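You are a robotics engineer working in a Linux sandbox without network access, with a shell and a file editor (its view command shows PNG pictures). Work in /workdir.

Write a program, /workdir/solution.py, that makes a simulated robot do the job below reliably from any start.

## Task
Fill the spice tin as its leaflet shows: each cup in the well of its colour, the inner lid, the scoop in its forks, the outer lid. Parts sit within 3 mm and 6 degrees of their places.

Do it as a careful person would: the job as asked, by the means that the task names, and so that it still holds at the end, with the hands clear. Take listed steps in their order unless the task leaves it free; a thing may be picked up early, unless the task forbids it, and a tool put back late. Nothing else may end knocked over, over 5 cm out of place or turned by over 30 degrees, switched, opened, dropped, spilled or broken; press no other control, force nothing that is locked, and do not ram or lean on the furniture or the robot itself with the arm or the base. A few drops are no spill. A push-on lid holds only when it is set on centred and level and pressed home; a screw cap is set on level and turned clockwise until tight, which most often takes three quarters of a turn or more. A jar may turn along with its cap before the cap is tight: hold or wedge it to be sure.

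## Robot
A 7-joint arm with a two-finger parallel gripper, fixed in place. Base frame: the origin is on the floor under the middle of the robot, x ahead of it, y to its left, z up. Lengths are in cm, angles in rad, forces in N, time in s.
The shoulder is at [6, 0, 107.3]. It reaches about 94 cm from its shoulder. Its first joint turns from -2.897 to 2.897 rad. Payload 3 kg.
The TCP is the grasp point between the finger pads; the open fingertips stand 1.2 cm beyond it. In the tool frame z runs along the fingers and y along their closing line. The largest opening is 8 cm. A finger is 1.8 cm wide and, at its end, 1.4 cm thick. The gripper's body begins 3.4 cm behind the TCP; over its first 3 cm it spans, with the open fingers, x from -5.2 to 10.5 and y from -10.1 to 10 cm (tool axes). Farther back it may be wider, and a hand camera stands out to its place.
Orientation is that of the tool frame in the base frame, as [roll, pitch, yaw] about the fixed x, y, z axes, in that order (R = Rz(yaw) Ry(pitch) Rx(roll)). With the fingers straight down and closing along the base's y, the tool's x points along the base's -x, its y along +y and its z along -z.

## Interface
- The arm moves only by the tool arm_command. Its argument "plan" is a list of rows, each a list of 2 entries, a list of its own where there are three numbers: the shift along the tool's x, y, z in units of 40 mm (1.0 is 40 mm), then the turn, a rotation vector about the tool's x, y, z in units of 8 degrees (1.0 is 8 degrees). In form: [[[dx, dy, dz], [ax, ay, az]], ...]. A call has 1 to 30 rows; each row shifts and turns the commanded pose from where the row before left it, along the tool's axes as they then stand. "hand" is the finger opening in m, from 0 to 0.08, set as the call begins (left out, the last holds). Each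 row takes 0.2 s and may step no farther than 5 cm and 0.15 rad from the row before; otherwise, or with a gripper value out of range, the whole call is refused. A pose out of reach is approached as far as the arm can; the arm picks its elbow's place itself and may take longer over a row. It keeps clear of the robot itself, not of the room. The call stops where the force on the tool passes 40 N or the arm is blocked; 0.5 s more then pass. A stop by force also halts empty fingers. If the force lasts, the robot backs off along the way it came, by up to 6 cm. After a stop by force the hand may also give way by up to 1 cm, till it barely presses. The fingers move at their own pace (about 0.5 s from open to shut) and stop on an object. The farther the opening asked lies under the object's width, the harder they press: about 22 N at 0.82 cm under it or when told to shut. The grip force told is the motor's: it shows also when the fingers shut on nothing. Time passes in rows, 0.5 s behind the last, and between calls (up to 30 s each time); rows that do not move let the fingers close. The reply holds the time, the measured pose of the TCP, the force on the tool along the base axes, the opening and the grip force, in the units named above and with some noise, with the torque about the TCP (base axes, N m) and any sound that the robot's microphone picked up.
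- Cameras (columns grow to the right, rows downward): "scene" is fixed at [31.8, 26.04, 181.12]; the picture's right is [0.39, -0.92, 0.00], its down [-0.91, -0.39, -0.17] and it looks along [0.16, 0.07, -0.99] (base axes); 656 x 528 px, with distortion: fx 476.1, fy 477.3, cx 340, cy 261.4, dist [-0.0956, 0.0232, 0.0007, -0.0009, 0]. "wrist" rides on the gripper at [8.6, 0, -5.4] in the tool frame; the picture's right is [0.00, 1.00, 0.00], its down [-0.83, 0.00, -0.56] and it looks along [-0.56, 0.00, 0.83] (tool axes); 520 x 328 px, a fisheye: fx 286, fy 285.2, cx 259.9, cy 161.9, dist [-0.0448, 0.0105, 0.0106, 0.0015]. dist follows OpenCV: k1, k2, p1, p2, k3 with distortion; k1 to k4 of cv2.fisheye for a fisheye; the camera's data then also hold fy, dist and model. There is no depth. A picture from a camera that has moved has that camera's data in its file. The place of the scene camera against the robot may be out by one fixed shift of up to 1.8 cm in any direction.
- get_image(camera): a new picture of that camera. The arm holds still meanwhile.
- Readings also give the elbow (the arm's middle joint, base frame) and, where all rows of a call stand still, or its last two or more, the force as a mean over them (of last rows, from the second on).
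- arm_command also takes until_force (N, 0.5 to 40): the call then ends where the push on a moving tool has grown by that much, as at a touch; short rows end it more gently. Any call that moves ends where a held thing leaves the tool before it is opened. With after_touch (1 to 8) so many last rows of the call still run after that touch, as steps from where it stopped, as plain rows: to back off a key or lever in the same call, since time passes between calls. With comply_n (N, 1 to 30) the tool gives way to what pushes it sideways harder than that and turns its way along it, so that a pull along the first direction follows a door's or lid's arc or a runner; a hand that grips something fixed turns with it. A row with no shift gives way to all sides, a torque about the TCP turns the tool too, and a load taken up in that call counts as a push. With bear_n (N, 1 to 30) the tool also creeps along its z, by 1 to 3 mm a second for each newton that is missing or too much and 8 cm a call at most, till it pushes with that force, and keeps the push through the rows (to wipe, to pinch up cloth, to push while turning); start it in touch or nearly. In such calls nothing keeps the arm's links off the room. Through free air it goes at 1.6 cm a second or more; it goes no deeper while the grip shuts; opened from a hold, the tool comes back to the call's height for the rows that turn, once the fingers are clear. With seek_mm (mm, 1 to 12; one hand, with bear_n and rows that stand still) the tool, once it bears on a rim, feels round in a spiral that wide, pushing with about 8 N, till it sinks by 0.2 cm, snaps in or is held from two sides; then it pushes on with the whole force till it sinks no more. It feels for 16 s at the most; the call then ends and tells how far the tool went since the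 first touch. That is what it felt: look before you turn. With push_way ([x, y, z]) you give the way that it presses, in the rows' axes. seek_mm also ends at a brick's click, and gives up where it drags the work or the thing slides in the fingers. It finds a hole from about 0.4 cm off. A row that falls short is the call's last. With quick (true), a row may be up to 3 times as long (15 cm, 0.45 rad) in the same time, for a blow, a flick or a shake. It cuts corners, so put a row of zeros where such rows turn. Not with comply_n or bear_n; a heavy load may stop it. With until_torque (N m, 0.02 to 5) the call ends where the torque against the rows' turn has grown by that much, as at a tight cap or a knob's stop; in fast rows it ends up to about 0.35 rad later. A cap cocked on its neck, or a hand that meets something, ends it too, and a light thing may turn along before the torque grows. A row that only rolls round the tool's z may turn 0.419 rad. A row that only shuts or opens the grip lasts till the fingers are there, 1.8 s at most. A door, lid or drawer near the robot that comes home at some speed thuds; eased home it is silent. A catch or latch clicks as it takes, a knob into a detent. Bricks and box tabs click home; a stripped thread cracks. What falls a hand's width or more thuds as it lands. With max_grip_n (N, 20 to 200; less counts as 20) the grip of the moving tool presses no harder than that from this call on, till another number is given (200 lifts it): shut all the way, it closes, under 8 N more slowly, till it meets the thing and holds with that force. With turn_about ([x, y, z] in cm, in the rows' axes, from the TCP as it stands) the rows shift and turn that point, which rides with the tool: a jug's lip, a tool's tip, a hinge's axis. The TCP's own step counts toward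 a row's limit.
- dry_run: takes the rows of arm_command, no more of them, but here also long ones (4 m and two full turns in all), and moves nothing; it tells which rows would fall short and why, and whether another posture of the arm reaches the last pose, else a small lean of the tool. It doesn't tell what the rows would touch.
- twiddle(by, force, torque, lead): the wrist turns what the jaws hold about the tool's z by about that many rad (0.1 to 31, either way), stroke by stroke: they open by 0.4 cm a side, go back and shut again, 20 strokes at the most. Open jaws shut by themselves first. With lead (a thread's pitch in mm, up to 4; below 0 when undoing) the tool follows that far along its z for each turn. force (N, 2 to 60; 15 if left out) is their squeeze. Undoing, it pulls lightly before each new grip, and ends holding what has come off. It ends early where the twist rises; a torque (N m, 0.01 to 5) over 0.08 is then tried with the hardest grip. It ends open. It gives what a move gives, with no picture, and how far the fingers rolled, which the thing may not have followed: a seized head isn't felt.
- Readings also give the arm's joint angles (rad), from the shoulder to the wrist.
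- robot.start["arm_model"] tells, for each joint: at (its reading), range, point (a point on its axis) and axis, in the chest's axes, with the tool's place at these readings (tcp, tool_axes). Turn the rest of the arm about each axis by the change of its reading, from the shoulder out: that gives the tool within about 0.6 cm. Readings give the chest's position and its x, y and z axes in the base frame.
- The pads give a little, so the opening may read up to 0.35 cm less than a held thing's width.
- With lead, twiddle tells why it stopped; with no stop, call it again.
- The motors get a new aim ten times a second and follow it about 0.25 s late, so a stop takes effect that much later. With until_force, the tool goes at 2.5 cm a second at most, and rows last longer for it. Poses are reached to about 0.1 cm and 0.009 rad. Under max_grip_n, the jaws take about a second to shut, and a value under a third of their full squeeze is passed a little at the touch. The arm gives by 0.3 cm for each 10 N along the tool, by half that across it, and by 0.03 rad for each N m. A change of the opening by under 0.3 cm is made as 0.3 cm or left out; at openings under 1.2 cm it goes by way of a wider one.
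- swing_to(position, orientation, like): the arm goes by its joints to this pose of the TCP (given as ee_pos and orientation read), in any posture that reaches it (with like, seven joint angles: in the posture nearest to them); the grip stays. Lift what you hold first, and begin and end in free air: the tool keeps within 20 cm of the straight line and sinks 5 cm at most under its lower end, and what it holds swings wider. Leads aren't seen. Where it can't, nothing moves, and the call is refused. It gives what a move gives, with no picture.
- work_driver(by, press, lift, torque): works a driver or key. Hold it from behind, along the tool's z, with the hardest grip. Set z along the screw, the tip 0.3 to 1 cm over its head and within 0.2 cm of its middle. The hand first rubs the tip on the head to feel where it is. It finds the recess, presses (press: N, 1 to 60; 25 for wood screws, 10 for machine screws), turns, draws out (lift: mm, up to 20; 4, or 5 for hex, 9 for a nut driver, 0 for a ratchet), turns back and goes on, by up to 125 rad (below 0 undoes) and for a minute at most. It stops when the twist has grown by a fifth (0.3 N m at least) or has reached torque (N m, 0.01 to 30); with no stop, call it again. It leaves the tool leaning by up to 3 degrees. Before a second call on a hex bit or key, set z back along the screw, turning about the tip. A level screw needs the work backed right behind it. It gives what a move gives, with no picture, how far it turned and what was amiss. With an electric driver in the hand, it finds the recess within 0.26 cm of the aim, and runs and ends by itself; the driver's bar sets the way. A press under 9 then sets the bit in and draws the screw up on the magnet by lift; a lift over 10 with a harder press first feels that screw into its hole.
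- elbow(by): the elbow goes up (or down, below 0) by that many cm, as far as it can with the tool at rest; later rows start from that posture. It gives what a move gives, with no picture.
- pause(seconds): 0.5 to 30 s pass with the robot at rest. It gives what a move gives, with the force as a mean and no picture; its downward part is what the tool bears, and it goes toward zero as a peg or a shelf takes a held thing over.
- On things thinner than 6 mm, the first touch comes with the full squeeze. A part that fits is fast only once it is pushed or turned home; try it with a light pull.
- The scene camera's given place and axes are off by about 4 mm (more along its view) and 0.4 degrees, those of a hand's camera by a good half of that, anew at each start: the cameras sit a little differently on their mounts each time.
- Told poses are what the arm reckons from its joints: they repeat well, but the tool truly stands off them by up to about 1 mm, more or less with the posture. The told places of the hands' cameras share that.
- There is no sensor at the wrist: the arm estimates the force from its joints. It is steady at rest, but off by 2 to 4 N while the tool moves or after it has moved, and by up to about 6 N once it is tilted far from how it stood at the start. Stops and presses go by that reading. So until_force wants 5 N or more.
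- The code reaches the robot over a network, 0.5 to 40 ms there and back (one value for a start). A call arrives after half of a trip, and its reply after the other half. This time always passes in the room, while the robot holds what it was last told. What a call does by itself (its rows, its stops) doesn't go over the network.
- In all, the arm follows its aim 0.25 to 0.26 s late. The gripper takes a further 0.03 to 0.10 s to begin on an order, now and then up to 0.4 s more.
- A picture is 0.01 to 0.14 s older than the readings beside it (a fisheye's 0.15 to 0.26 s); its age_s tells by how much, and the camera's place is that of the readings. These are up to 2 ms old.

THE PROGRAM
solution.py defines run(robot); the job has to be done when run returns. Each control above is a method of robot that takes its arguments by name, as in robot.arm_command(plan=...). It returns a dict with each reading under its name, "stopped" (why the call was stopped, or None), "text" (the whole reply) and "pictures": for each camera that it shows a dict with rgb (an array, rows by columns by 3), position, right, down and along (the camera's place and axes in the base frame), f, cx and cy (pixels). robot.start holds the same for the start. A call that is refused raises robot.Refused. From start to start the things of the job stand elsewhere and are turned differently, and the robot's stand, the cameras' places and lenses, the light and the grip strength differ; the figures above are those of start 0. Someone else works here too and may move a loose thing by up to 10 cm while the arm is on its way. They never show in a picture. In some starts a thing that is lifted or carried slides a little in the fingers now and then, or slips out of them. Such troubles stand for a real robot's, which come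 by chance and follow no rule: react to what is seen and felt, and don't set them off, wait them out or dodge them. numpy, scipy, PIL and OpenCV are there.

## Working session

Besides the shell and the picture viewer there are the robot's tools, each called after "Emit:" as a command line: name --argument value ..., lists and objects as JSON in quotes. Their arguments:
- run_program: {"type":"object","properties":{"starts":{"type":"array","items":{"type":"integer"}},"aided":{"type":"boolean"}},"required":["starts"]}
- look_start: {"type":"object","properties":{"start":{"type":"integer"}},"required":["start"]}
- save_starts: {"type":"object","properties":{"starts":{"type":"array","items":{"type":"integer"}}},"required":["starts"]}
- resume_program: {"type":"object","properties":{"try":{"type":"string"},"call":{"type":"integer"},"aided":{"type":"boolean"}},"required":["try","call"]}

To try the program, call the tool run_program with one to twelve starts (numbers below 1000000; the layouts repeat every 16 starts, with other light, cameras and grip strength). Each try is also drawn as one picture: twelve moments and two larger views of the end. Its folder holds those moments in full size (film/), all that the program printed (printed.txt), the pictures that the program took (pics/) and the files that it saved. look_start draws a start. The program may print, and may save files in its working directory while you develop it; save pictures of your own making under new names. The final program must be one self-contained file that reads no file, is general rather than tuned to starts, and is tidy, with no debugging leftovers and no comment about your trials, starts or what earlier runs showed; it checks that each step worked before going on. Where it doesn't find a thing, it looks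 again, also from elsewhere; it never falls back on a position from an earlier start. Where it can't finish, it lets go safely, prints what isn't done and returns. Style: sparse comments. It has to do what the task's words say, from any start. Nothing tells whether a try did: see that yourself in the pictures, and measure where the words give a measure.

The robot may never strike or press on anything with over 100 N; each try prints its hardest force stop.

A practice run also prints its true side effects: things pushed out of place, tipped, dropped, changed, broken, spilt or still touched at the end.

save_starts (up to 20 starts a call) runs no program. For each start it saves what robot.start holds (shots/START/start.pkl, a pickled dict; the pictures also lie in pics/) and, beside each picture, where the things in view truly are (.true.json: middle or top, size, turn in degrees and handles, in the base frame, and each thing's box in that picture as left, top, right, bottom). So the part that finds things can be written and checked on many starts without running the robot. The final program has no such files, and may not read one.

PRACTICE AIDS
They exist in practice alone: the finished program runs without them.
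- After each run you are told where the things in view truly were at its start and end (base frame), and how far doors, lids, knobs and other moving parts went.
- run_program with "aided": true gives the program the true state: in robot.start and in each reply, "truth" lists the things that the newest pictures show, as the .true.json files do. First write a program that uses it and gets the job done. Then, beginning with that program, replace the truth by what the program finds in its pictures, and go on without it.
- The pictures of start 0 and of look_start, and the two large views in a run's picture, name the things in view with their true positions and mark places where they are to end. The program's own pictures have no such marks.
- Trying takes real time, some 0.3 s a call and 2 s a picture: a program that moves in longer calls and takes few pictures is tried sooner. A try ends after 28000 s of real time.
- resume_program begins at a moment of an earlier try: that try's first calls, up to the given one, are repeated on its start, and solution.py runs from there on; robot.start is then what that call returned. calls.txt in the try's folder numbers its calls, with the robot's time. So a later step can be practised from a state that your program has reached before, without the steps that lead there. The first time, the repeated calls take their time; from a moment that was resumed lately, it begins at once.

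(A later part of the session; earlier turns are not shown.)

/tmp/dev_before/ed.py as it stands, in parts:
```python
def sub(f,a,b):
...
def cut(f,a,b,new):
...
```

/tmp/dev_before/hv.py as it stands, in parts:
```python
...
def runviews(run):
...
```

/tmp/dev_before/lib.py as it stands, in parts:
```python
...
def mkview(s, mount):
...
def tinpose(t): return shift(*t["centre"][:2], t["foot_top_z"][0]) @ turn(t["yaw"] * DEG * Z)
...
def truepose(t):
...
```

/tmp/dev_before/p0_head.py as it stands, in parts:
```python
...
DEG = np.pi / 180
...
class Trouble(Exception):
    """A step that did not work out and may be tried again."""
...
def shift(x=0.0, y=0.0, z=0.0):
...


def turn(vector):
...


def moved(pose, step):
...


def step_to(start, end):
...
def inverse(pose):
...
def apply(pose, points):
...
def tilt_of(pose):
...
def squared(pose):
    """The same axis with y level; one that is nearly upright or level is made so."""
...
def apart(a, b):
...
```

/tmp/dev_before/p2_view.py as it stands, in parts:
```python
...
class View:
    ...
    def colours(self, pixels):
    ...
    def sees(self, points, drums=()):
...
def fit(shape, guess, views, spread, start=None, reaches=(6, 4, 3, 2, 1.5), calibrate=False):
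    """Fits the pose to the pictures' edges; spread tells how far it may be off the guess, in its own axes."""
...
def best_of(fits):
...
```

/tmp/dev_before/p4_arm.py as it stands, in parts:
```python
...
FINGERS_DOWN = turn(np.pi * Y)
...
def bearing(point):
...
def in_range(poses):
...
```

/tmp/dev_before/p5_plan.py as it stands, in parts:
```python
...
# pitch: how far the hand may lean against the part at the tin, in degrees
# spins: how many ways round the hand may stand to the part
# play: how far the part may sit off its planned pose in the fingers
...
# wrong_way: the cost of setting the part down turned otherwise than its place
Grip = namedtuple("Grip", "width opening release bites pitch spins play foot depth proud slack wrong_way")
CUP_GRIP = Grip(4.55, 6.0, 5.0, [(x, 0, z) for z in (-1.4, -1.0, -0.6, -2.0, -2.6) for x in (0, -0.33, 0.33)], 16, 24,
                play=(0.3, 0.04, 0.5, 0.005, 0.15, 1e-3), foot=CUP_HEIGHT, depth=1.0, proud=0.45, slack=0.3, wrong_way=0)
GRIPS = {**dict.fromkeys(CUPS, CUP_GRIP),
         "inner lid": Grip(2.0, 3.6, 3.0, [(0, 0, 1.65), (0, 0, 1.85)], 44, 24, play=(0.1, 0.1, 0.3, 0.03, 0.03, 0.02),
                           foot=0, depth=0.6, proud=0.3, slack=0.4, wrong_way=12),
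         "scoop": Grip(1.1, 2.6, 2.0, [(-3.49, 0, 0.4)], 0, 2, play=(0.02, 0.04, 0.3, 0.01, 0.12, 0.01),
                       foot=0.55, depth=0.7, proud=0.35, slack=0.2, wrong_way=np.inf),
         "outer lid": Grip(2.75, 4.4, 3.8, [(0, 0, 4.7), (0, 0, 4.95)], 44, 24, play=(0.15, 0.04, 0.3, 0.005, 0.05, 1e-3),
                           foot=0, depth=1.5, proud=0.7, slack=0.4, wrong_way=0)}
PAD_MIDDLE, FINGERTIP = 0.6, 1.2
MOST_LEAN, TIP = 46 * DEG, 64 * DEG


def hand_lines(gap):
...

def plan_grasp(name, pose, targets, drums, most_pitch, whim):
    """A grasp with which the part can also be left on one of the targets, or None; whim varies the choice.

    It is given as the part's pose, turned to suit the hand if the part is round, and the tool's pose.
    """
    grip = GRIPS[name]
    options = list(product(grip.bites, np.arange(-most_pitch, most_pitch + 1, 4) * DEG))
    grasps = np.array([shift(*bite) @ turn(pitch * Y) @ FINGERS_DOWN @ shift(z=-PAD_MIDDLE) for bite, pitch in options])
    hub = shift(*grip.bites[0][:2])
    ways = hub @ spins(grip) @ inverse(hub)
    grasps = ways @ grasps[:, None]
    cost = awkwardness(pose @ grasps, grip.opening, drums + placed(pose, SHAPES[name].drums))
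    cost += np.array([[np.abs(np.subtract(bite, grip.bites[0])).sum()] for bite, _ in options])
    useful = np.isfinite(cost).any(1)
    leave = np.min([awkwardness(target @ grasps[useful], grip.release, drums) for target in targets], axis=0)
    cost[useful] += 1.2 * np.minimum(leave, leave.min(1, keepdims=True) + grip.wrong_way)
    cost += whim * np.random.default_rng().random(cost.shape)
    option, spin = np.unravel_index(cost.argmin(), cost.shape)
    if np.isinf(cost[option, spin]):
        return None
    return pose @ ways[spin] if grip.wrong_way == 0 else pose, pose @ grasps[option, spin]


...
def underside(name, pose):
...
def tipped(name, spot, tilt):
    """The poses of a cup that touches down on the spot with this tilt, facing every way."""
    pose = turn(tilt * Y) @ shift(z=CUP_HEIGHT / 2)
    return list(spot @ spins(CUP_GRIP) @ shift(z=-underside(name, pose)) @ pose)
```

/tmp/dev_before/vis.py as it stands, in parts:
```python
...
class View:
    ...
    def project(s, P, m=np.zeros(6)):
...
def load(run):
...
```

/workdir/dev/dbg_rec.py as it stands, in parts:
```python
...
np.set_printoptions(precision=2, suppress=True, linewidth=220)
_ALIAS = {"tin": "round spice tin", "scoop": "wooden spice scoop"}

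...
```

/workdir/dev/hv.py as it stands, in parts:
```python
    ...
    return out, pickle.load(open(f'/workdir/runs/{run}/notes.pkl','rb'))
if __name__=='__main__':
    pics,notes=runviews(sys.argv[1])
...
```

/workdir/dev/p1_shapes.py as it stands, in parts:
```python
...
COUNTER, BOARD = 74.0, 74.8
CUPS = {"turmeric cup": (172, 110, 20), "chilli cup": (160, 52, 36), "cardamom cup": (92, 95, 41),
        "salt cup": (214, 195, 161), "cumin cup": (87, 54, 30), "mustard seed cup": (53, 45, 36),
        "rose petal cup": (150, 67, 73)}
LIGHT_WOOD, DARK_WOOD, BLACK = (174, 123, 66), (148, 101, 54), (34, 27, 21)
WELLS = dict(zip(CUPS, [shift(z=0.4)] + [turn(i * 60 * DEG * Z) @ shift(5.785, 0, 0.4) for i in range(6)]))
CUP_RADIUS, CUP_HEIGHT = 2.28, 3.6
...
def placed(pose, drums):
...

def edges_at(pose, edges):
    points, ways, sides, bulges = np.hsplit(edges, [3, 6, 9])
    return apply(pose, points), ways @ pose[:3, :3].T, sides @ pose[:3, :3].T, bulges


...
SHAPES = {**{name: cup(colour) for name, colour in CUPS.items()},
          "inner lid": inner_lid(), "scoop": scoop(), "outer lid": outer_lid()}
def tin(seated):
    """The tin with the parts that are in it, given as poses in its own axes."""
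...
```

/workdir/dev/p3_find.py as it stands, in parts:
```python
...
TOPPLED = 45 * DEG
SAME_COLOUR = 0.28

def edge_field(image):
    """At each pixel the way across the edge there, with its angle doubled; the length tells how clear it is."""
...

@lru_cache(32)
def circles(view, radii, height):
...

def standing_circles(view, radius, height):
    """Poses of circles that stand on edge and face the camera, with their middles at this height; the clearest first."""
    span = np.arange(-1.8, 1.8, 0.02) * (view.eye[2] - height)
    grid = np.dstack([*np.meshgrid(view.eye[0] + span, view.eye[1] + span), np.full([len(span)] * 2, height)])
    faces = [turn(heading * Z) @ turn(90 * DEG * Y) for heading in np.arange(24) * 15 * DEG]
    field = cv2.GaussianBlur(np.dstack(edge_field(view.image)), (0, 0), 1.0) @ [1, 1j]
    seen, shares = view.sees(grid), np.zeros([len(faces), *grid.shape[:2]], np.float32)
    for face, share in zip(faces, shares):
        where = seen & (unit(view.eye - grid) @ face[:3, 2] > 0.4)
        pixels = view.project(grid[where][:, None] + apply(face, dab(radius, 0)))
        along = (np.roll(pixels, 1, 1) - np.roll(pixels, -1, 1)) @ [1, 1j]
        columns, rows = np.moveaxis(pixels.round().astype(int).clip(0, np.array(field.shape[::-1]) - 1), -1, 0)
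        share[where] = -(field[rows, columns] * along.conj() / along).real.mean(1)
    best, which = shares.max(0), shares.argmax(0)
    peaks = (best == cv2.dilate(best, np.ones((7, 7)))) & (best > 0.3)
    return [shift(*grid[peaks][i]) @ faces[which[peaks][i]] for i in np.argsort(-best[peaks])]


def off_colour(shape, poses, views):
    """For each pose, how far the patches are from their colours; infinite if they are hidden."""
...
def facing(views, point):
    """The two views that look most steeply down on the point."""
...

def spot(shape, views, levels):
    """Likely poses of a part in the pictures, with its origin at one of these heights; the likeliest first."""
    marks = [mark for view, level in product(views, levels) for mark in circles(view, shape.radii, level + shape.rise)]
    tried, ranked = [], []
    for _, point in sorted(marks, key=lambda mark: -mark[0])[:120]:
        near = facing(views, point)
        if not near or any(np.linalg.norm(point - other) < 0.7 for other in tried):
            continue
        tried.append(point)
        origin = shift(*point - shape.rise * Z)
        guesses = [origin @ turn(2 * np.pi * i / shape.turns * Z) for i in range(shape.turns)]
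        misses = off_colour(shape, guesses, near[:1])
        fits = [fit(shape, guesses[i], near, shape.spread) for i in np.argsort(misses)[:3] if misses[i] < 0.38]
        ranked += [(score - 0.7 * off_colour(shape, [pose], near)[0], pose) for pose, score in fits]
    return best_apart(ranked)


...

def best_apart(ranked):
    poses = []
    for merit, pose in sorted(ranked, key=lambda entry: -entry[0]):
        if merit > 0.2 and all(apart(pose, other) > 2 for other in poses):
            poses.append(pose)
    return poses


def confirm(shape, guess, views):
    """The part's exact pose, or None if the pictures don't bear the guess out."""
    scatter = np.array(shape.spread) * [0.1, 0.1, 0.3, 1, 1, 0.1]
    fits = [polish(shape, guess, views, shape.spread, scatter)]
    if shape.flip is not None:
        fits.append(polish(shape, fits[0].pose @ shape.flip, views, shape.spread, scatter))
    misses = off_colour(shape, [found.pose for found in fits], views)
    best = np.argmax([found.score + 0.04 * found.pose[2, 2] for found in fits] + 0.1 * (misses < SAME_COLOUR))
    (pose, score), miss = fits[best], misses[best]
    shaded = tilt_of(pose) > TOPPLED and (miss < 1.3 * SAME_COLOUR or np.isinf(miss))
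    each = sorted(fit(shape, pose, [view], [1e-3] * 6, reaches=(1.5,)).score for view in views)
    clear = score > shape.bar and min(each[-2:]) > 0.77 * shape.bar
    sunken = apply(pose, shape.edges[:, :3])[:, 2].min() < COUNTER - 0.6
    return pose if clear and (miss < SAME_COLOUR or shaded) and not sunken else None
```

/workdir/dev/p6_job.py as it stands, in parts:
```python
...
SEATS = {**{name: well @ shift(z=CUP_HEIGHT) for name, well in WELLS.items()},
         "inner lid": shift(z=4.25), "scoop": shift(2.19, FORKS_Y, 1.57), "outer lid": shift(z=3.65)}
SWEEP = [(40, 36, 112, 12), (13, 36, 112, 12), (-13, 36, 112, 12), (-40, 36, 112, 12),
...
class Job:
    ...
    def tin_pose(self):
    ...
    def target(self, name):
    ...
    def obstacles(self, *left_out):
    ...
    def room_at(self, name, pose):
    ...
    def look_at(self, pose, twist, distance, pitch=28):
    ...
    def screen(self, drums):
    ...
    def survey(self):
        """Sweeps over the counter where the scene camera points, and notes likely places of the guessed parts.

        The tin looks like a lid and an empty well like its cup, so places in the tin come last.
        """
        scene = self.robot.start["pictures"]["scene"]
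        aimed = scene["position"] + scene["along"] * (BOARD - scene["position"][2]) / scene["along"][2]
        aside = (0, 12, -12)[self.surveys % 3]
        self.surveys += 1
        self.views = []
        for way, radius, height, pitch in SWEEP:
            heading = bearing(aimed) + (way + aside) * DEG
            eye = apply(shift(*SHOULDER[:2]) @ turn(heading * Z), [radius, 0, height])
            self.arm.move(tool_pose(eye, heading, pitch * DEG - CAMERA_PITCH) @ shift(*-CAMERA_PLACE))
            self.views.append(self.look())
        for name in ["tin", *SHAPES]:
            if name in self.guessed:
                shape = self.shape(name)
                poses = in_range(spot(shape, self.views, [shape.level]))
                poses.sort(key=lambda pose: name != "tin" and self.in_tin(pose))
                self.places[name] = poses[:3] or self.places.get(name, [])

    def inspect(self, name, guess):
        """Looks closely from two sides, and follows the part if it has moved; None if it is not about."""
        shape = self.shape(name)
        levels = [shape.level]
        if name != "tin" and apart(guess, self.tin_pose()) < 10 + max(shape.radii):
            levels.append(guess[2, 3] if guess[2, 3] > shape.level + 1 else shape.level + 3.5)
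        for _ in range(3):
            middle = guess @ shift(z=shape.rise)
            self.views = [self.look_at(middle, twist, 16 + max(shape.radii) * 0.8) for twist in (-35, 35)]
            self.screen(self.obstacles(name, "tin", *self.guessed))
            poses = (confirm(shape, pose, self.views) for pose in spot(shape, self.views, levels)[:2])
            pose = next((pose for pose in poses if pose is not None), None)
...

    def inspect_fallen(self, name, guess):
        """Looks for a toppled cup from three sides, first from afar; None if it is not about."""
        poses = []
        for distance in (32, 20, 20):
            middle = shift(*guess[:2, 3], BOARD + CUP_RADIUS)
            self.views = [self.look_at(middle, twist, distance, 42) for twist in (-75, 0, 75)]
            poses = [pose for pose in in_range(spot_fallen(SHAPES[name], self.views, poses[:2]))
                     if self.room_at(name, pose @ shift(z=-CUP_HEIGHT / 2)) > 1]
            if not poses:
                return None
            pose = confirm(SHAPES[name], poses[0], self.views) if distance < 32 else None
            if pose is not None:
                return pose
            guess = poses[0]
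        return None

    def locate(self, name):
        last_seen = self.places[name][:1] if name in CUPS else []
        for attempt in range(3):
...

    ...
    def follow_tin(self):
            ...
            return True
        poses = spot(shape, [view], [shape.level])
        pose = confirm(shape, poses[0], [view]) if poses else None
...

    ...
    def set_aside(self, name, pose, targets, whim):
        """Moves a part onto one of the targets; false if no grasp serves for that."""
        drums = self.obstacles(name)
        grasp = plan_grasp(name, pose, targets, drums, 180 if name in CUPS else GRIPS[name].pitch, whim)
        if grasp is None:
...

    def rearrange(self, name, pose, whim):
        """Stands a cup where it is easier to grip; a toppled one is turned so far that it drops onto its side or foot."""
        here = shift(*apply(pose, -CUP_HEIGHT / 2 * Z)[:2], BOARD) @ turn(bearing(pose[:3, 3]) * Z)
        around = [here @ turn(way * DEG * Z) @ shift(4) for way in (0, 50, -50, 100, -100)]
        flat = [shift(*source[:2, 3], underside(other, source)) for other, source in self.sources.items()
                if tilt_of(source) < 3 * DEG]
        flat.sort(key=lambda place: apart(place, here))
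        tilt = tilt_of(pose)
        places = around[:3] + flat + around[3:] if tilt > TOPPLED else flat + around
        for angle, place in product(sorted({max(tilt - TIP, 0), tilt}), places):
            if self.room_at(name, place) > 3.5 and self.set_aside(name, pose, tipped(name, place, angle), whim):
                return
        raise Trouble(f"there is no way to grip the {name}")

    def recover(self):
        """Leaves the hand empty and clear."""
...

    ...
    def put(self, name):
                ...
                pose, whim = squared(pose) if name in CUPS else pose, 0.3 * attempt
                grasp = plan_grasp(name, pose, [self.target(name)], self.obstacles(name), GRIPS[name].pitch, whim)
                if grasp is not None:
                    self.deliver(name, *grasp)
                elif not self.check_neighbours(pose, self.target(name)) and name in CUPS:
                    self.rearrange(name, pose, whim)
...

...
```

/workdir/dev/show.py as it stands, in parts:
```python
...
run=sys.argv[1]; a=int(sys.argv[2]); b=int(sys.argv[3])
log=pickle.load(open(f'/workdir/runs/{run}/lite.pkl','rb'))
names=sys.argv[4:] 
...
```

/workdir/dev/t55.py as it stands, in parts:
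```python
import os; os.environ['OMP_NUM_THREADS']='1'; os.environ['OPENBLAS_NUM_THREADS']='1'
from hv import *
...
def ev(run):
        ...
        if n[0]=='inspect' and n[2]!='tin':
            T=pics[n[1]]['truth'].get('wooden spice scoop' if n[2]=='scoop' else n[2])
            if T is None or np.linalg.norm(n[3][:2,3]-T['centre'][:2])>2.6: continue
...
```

View /tmp/m.png

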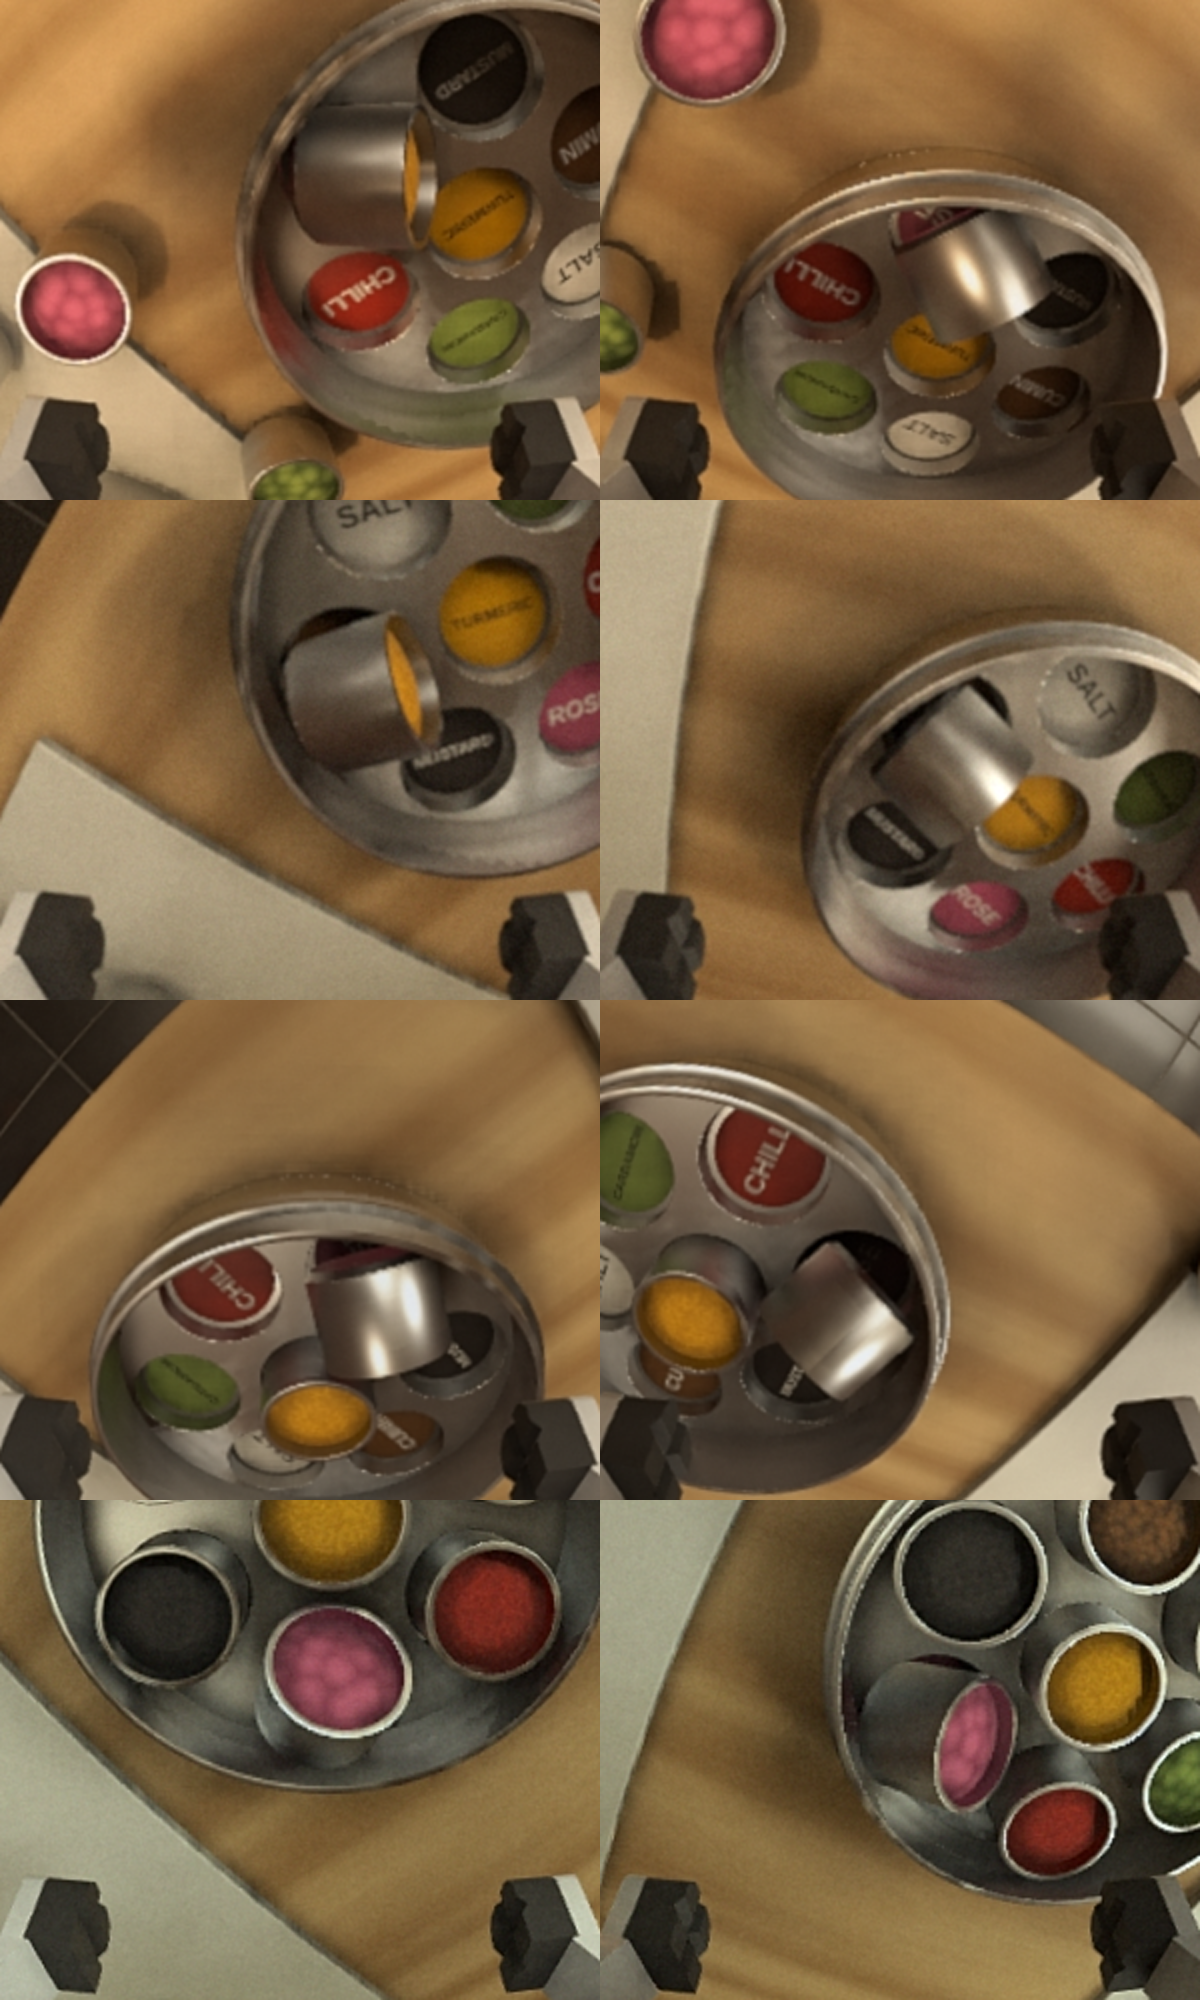

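```bash
cd /workdir/dev && python - <<'EOF'
from ed import *
cut('p3_find.py','@lru_cache(32)','def standing_circles','''def plane_round(view, frame, reach, cell):
    """A grid on the frame's floor, round the point under the camera."""
    x, y, _ = apply(inverse(frame), view.eye)
    span = np.arange(-reach, reach, cell)
    return apply(frame, np.dstack([*np.meshgrid(x + span, y + span), np.zeros([len(span)] * 2)]))


@lru_cache(32)
def circles(view, radii, plane):
    """Poses of circles of these radii in a plane (place and turn), each with the share of it that shows as an edge."""
    frame, cell = moved(np.eye(4), plane), min(0.09 + 0.03 * radii[0], 0.25)
    grid = plane_round(view, frame, 10 + 1.1 * (view.eye[2] - plane[2]), cell)
    seen = cv2.erode(view.sees(grid).astype(np.float32), None)
    fields = [field * seen for field in edge_field(view.colours(view.project(grid)))]
    reach = int(max(radii) / cell) + 3
    y, x = np.mgrid[-reach:reach + 1, -reach:reach + 1]
    band = sum(np.exp(-0.5 * (np.hypot(x, y) - radius / cell) ** 2) for radius in radii)
    band /= band.sum()
    double = 2 * np.arctan2(y, x)
    total, shown = (sum(cv2.filter2D(image, -1, kernel, borderType=cv2.BORDER_CONSTANT) for image, kernel in pairs)
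                    for pairs in [zip(fields, (band * np.cos(double), band * np.sin(double))), [(seen, band)]])
    share = total / np.maximum(shown, 0.8)
    peaks = (share == cv2.dilate(share, np.ones((15, 15)))) & (share > 0.3)
    return [(part, shift(*point) @ turn(plane[3:])) for part, point in zip(share[peaks], grid[peaks])]


def flat(*heights):
    return [(0, 0, height, 0, 0, 0) for height in heights]


''')
sub('p3_find.py','''    span = np.arange(-1.8, 1.8, 0.02) * (view.eye[2] - height)
    grid = np.dstack([*np.meshgrid(view.eye[0] + span, view.eye[1] + span), np.full([len(span)] * 2, height)])
''','''    grid = plane_round(view, shift(z=height), *np.array([1.8, 0.02]) * (view.eye[2] - height))
''')
cut('p3_find.py','def spot(shape','def best_apart','''def ways_round(shape, origin, views, count):
    """Merits and fitted poses of a part turned about its origin, for so many of the turns with the best colours."""
    near = facing(views, apply(origin, shape.rise * Z))
    if not near:
        return []
    guesses = [origin @ turn(2 * np.pi * i / shape.turns * Z) for i in range(shape.turns)]
    misses = off_colour(shape, guesses, near[:1])
    fits = [fit(shape, guesses[i], near, shape.spread) for i in np.argsort(misses)[:count] if misses[i] < NEAR_COLOUR]
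    return [(score - 0.7 * off_colour(shape, [pose], near)[0], pose) for pose, score in fits]


def spot(shape, views, planes):
    """Likely poses of a part in the pictures, with its origin in one of these planes; the likeliest first."""
    raised = [(x, y, z + shape.rise, *lean) for x, y, z, *lean in planes]
    marks = [mark for view, plane in product(views, raised) for mark in circles(view, shape.radii, plane)]
    tried, ranked = [], []
    for _, mark in sorted(marks, key=lambda mark: -mark[0])[:120]:
        if all(np.linalg.norm(mark - other) > 0.7 for other in tried):
            tried.append(mark)
            ranked += ways_round(shape, mark @ shift(z=-shape.rise), views, 3)
    for pose in best_apart(ranked)[:2]:
        ranked += ways_round(shape, pose, views, shape.turns)
    return best_apart(ranked)


def spot_fallen(shape, views, guess):
    """Likely poses of a part that has dropped near the guess and may lie at any height, aslant or toppled."""
    if shape.flip is None:
        leans = [20 * DEG * turn(way * Z)[:3, 0] for way in np.arange(8) * 45 * DEG]
        aslant = [(*guess[:2, 3], COUNTER + height, *lean) for height, lean in product((2.8, 4.2), leans)]
        return spot(shape, views, flat(*COUNTER + np.arange(0.4, 7, 1.3)) + aslant)
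    guesses, ranked = [guess], []
    for view, surface in product(views, COUNTER + np.array([0, 0.8, 1.6])):
        marks = sorted(circles(view, shape.radii, *flat(surface + CUP_HEIGHT)), key=lambda mark: -mark[0])
        guesses += standing_circles(view, shape.radii[0], surface + CUP_RADIUS)[:12] + [mark for _, mark in marks[:8]]
    for guess in guesses:
        pose, score = best_of(fit(shape, start, views, shape.spread) for start in (guess, guess @ shape.flip))
        miss = off_colour(shape, [pose], views)[0]
        ranked.append((score - 0.7 * (miss if np.isfinite(miss) else 0.15), pose))
    return best_apart(ranked)


''')
sub('p3_find.py','SAME_COLOUR = 0.28','SAME_COLOUR, NEAR_COLOUR = 0.28, 0.38')
sub('p3_find.py','(miss < 1.3 * SAME_COLOUR or','(miss < NEAR_COLOUR or')

sub('p6_job.py','spot(shape, self.views, [shape.level])','spot(shape, self.views, flat(shape.level))')
sub('p6_job.py','spot(shape, [view], [shape.level])','spot(shape, [view], flat(shape.level))')
sub('p6_job.py','''        levels = [shape.level]
''','''        levels = flat(shape.level)
''')
sub('p6_job.py','''levels.append(guess[2, 3] if guess[2, 3] > shape.level + 1 else shape.level + 3.5)''','''levels += flat(guess[2, 3] if guess[2, 3] > shape.level + 1 else shape.level + 3.5)''')
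cut('p6_job.py','    def inspect_fallen','    def locate','''    def inspect_fallen(self, name, guess):
        """Looks for a dropped part from three sides, first from afar; None if it is not about."""
        shape, drums = SHAPES[name], self.obstacles(name, *self.guessed)
        for distance in (30, 18, 18):
            middle = shift(*guess[:2, 3], BOARD + CUP_RADIUS)
            self.views = [self.look_at(middle, twist, distance + max(shape.radii), 42) for twist in (-75, 0, 75)]
            poses = [pose for pose in in_range(spot_fallen(shape, self.views, guess))
                     if name not in CUPS or not within(drums, apply(pose, -CUP_HEIGHT / 2 * Z), 1)]
            if not poses:
                return None
            guess = poses[0]
            pose = confirm(shape, guess, self.views) if distance < 30 else None
            if pose is not None:
                return pose
        return None

''')
sub('p6_job.py','last_seen = self.places[name][:1] if name in CUPS else []','last_seen = self.places[name][:1] if name in SHAPES else []')
sub('p1_shapes.py','''def edges_at(''','''def within(drums, point, margin):
    """Whether the point lies in one of the drums, or closer to it than the margin."""
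    for drum in drums:
        x, y, z = apply(inverse(drum.pose), point)
        if max(np.hypot(x, y) - drum.radius, drum.bore - np.hypot(x, y), z - drum.height, -z) < margin:
            return True
    return False


def edges_at(''')
EOF
cat > t57.py <<'EOF'
import os; os.environ['OMP_NUM_THREADS']='1'; os.environ['OPENBLAS_NUM_THREADS']='1'
from hv import *
import time
from multiprocessing import Pool
CASES=[('030_start32',(38,39),'outer lid'),('030_start33',(17,18),'inner lid'),('030_start34',(46,47),'outer lid'),('030_start35',(52,53),'outer lid'),('030_start37',(38,39),'outer lid'),('030_start36',(30,31),'scoop'),('030_start36',(46,47),'scoop'),
 ('031_start39',(18,19,20),'turmeric cup'),('031_start39',(21,22,23),'turmeric cup'),('031_start40',(24,25,26),'turmeric cup'),('031_start40',(27,28,29),'turmeric cup'),('031_start41',(24,25,26),'chilli cup'),('031_start41',(27,28,29),'chilli cup'),('031_start38',(97,98,99),'rose petal cup')]
def ev(c):
    run,ps,name=c; pics,notes=runviews(run); mount=notes[-1][4]
    views=[mkview(pics[p],mount) for p in ps]; T={}
    for p in range(1,ps[-1]+1): T.update(pics[p]['truth'])
    t=T['wooden spice scoop' if name=='scoop' else name]; sh=SHAPES[name]; t0=time.time()
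    poses=spot_fallen(sh,views,shift(t['centre'][0]+1.5,t['centre'][1]-1,sh.level))
    seated={n:SEATS[n] for n in CUPS if n in T and n!=name and T[n]['centre'][2]==76.2 and np.linalg.norm(np.subtract(T[n]['centre'],T['round spice tin']['centre']))<7}
    drums=placed(tinpose(T['round spice tin']),tin(seated).drums)
    if name in CUPS: poses=[p for p in poses if not within(drums,apply(p,-1.8*Z),1)]
    def err(p):
        c=apply(p,[0,0,-1.8] if name in CUPS else [-2.21,0,0] if name=='scoop' else [0,0,t['size'][2]/2])
        return f"d {np.linalg.norm(c-t['centre']):.2f} tilt {tilt_of(p)/DEG:.0f}/{t['tilt']}"
    s=f"{run} {ps} {name} {time.time()-t0:.0f}s: "+" ; ".join(err(p) for p in poses[:3])
    if poses:
        p=confirm(sh,poses[0],views); s+=" => "+("NONE" if p is None else err(p)+f" score {fit(sh,p,views,[1e-3]*6,reaches=(1.5,)).score:.2f}")
    return s
if __name__=='__main__':
    with Pool(2) as p:
        for s in p.imap(ev,CASES): print(s,flush=True)
EOF
timeout 570 python t57.py
```

```text
030_start32 (38, 39) outer lid 2s: d 0.10 tilt 19/19 => d 0.10 tilt 19/19 score 0.69
030_start33 (17, 18) inner lid 4s: d 0.07 tilt 18/18 => d 0.07 tilt 18/18 score 0.62
030_start34 (46, 47) outer lid 2s: d 0.06 tilt 19/19 => d 0.06 tilt 19/19 score 0.68
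030_start35 (52, 53) outer lid 3s: d 0.84 tilt 20/25 => d 0.13 tilt 25/25 score 0.66
030_start37 (38, 39) outer lid 2s: d 0.10 tilt 23/23 => d 0.10 tilt 23/23 score 0.66
030_start36 (30, 31) scoop 6s: d 0.09 tilt 1/0 ; d 20.51 tilt 1/0 ; d 21.66 tilt 1/0 => d 0.10 tilt 2/0 score 0.57
030_start36 (46, 47) scoop 5s: d 0.10 tilt 1/0 ; d 13.62 tilt 3/0 => d 0.11 tilt 1/0 score 0.60
031_start39 (18, 19, 20) turmeric cup 8s: d 20.41 tilt 179/66 ; d 15.62 tilt 169/66 ; d 12.01 tilt 164/66 => NONE
031_start39 (21, 22, 23) turmeric cup 7s: d 1.51 tilt 9/66 ; d 24.34 tilt 179/66 ; d 42.34 tilt 83/66 => NONE
031_start40 (24, 25, 26) turmeric cup 8s: d 27.75 tilt 80/70 ; d 25.27 tilt 93/70 ; d 23.14 tilt 82/70 => NONE
031_start40 (27, 28, 29) turmeric cup 7s: d 25.94 tilt 177/70 ; d 43.72 tilt 93/70 => NONE
031_start41 (24, 25, 26) chilli cup 8s: d 17.24 tilt 166/67 ; d 18.06 tilt 90/67 ; d 32.96 tilt 83/67 => NONE
031_start41 (27, 28, 29) chilli cup 7s: d 4.59 tilt 97/67 ; d 29.23 tilt 88/67 => NONE
031_start38 (97, 98, 99) rose petal cup 8s: d 0.60 tilt 111/47 ; d 0.75 tilt 66/47 ; d 1.38 tilt 117/47 => d 0.22 tilt 47/47 score 0.55
```

View /tmp/m.png

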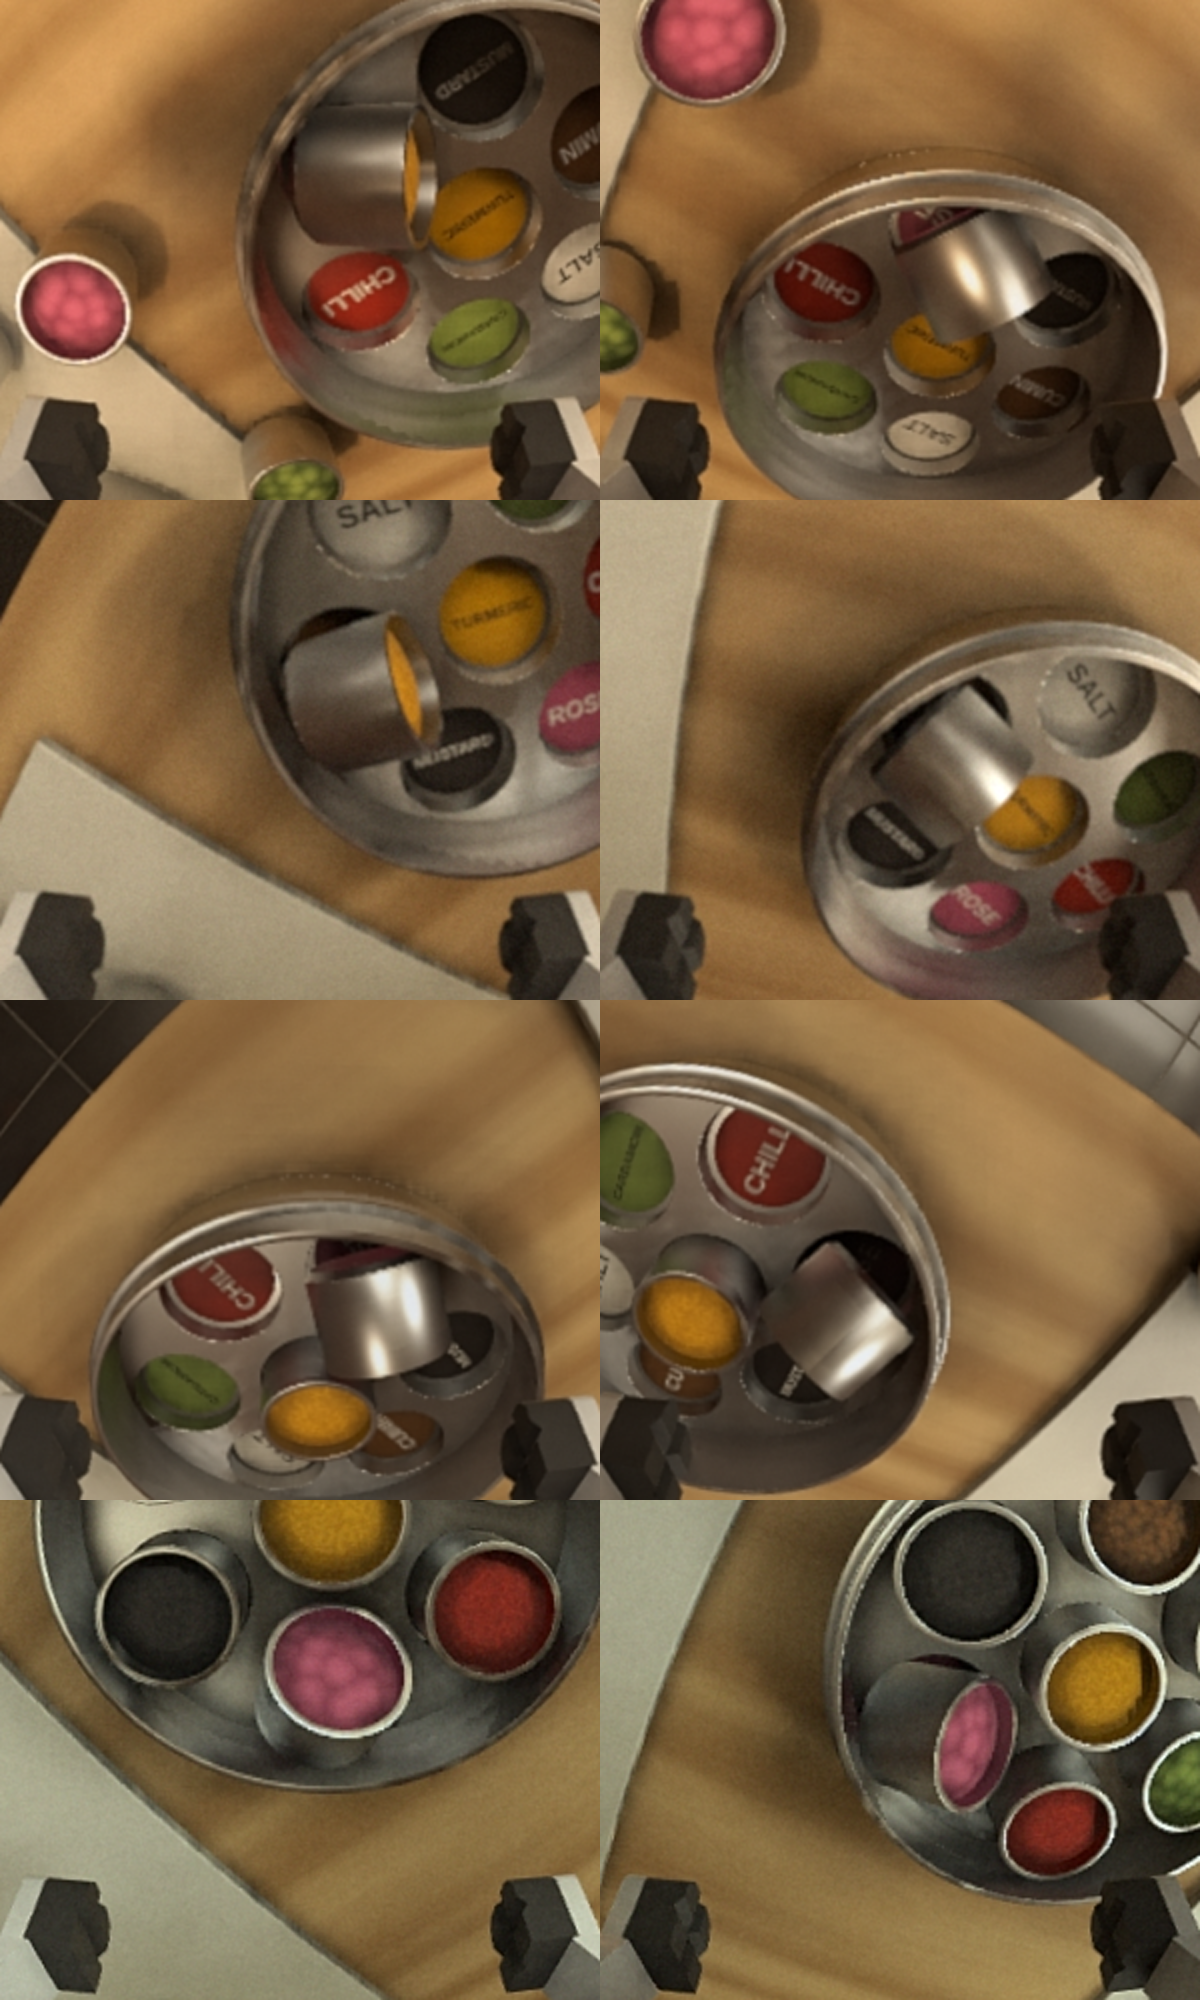

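```bash
cd /workdir/dev && python - <<'EOF'
from ed import *
sub('p3_find.py','def spot_fallen(shape, views, guess):','def spot_fallen(shape, views, guesses):')
sub('p3_find.py','has dropped near the guess and','has dropped near the first guess and')
sub('p3_find.py','aslant = [(*guess[:2, 3],','aslant = [(*guesses[0][:2, 3],')
sub('p3_find.py','guesses, ranked = [guess], []','guesses, ranked = list(guesses), []')
cut('p6_job.py','    def inspect_fallen','    def locate','''    def look_round(self, name, guess, distance):
        """Likely poses of a dropped part, from three sides. A cup that drops into the tin topples with its foot in a well."""
        shape, middle = SHAPES[name], shift(*guess[:2, 3], BOARD + CUP_RADIUS)
        self.views = [self.look_at(middle, twist, distance + max(shape.radii), 42) for twist in (-75, 0, 75)]
        if name not in CUPS:
            return in_range(spot_fallen(shape, self.views, [guess]))
        self.screen(self.obstacles(name, *self.guessed))
        wells = [self.tin_pose() @ well for other, well in WELLS.items() if other not in self.seated]
        guesses = [guess] + [pose for well in wells if apart(well, guess) < 15 for pose in tipped(name, well, 62 * DEG)[::2]]
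        return [pose for pose in in_range(spot_fallen(shape, self.views, guesses))
                if not within(self.obstacles(name), apply(pose, -CUP_HEIGHT / 2 * Z), 1)]

    def inspect_fallen(self, name, guess):
        """Looks for a dropped part from afar, then closely at the likeliest places; None if it is not about."""
        for place in self.look_round(name, guess, 30)[:3]:
            with suppress(Trouble):
                for pose in self.look_round(name, place, 18)[:2]:
                    pose = confirm(SHAPES[name], pose, self.views)
                    if pose is not None:
                        return pose
        return None

''')
# leaning grasps for setting aside
sub('p5_plan.py','''# spins: how''','''# leans: how far it may pitch and roll against a part that is only set aside
# spins: how''')
sub('p5_plan.py','bites pitch spins play','bites pitch leans spins play')
sub('p5_plan.py','''for x in (0, -0.33, 0.33)], 16, 24,
                play=(0.3, 0.04, 0.5, 0.005, 0.15, 1e-3), foot=CUP_HEIGHT, depth=1.0, proud=0.45, slack=0.3, wrong_way=0)''','''for x in (0, -0.33, 0.33)],
                pitch=16, leans=(180, 0), spins=24, play=(0.3, 0.04, 0.5, 0.005, 0.15, 1e-3),
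                foot=CUP_HEIGHT, depth=1.0, proud=0.45, slack=0.3, wrong_way=0)''')
cut('p5_plan.py','         "inner lid": Grip(','PAD_MIDDLE, FINGERTIP =','''         "inner lid": Grip(2.0, 3.6, 3.0, [(0, 0, 1.65), (0, 0, 1.85)],
                           pitch=44, leans=(44, 0), spins=24, play=(0.1, 0.1, 0.3, 0.03, 0.03, 0.02),
                           foot=0, depth=0.6, proud=0.3, slack=0.4, wrong_way=12),
         "scoop": Grip(1.1, 2.6, 2.0, [(-3.49, 0, 0.4)],
                       pitch=0, leans=(44, 20), spins=2, play=(0.02, 0.04, 0.3, 0.01, 0.12, 0.01),
                       foot=0.55, depth=0.7, proud=0.35, slack=0.2, wrong_way=np.inf),
         "outer lid": Grip(2.75, 4.4, 3.8, [(0, 0, 4.7), (0, 0, 4.95)],
                           pitch=44, leans=(44, 0), spins=24, play=(0.15, 0.04, 0.3, 0.005, 0.05, 1e-3),
                           foot=0, depth=1.5, proud=0.7, slack=0.4, wrong_way=0)}
''')
sub('p5_plan.py','def plan_grasp(name, pose, targets, drums, most_pitch, whim):','def plan_grasp(name, pose, targets, drums, leans, whim):')
sub('p5_plan.py','''    options = list(product(grip.bites, np.arange(-most_pitch, most_pitch + 1, 4) * DEG))
    grasps = np.array([shift(*bite) @ turn(pitch * Y) @ FINGERS_DOWN @ shift(z=-PAD_MIDDLE) for bite, pitch in options])
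''','''    options = list(product(grip.bites, *(np.arange(-most, most + 1, 4) * DEG for most in leans)))
    grasps = np.array([shift(*bite) @ turn(roll * X) @ turn(pitch * Y) @ FINGERS_DOWN @ shift(z=-PAD_MIDDLE)
                       for bite, pitch, roll in options])
''')
sub('p5_plan.py','''[[np.abs(np.subtract(bite, grip.bites[0])).sum()] for bite, _ in options]''','''[[np.abs(np.subtract(bite, grip.bites[0])).sum() + 3 * abs(roll)] for bite, _, roll in options]''')
sub('p5_plan.py','The poses of a cup that touches','The poses of a part that touches')
sub('p6_job.py','180 if name in CUPS else GRIPS[name].pitch, whim)','GRIPS[name].leans, whim)')
sub('p6_job.py','self.obstacles(name), GRIPS[name].pitch, whim)','self.obstacles(name), (GRIPS[name].pitch, 0), whim)')
sub('p6_job.py','self.target(name)) and name in CUPS:','self.target(name)):')
cut('p6_job.py','    def rearrange','    def recover','''    def rearrange(self, name, pose, whim):
        """Puts a part where it is easier to grip; a toppled cup is turned so far that it drops onto its side or foot."""
        here = shift(*apply(pose, -CUP_HEIGHT / 2 * Z)[:2], BOARD) @ turn(bearing(pose[:3, 3]) * Z)
        around = [here @ turn(way * DEG * Z) @ shift(4) for way in (0, 50, -50, 100, -100)]
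        vacant = sorted(self.sources.items(), key=lambda entry: apart(entry[1], here) + 500 * tilt_of(entry[1]))
        vacant = [shift(*source[:2, 3], underside(other, source)) for other, source in vacant]
        tilt, size = tilt_of(pose), np.abs(SHAPES[name].edges[:, :2]).max()
        places = around[:3] + vacant + around[3:] if tilt > TOPPLED else vacant + around
        places = [place for place in places if self.room_at(name, place) > size + 1.2][:6]
        for angle, place in product(sorted({max(tilt - TIP, 0), tilt}), places):
            if self.set_aside(name, pose, tipped(name, place, angle), whim):
                return
        raise Trouble(f"there is no way to grip the {name}")

''')
EOF
grep -n "flat" p6_job.py; cat > t59.py <<'EOF'
import os; os.environ['OMP_NUM_THREADS']='1'; os.environ['OPENBLAS_NUM_THREADS']='1'
from hv import *
import time
def case(run,name,k):
    pics,notes=runviews(run); log=pickle.load(open(f'/workdir/runs/{run}/lite.pkl','rb'))
    class R: start=log[0][2]; Refused=KeyError
    j=Job(R); T={}
    n=[n for n in notes if n[0]=='inspect' and n[1]==k][0]
    for p in range(1,k+1): T.update(pics[p]['truth'])
    tn=[m for m in notes if m[0]=='tin' and m[1]<=k]
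    j.places={'tin':[tinpose(T['round spice tin'])]}
    for m in SHAPES:
        t=T.get('wooden spice scoop' if m=='scoop' else m)
        if m==name or t is None: continue
        if np.linalg.norm(np.subtract(t['centre'],T['round spice tin']['centre']))<7: j.seated[m]=SEATS[m]
        else: j.places[m]=[truepose(t)]
    return j,n[3]
if __name__=='__main__':
    j,pose=case('030_start36','scoop',55)
    for place in [shift(37.6,67,74.8)]:
        g=plan_grasp('scoop',pose,tipped('scoop',place,0),j.obstacles('scoop'),GRIPS['scoop'].leans,0)
        print(None if g is None else step_to(g[0]@FINGERS_DOWN,g[1])/[1,1,1,DEG,DEG,DEG])
    j,pose=case('031_start38','rose petal cup',79); pose=squared(pose); name='rose petal cup'
    for opening in (6.0,5.4,5.0):
      for xs in [(0,-0.33,0.33),(0,-0.33,0.33,-0.7,0.7)]:
        GRIPS[name]=CUP_GRIP._replace(opening=opening,bites=[(x,0,z) for z in (-1.4,-1.0,-0.6,-2.0,-2.6) for x in xs])
        t0=time.time(); g=plan_grasp(name,pose,tipped(name,shift(70.8,22.9,74.8),0),j.obstacles(name),(180,0),0)
        print(opening,len(xs),None if g is None else (step_to(g[0]@FINGERS_DOWN,g[1])/[1,1,1,DEG,DEG,DEG]).round(1),round(time.time()-t0,1))
EOF
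python t59.py
```

```text
82:                poses = in_range(spot(shape, self.views, flat(shape.level)))
89:        levels = flat(shape.level)
91:            levels += flat(guess[2, 3] if guess[2, 3] > shape.level + 1 else shape.level + 3.5)
198:        poses = spot(shape, [view], flat(shape.level))
None
6.0 3 None 1.7
6.0 5 None 2.8
5.4 3 None 1.6
5.4 5 [-1.1  0.   0.5  0.  40.   0. ] 2.9
5.0 3 None 1.6
5.0 5 [-1.1  0.   0.9  0.  40.   0. ] 2.9
```

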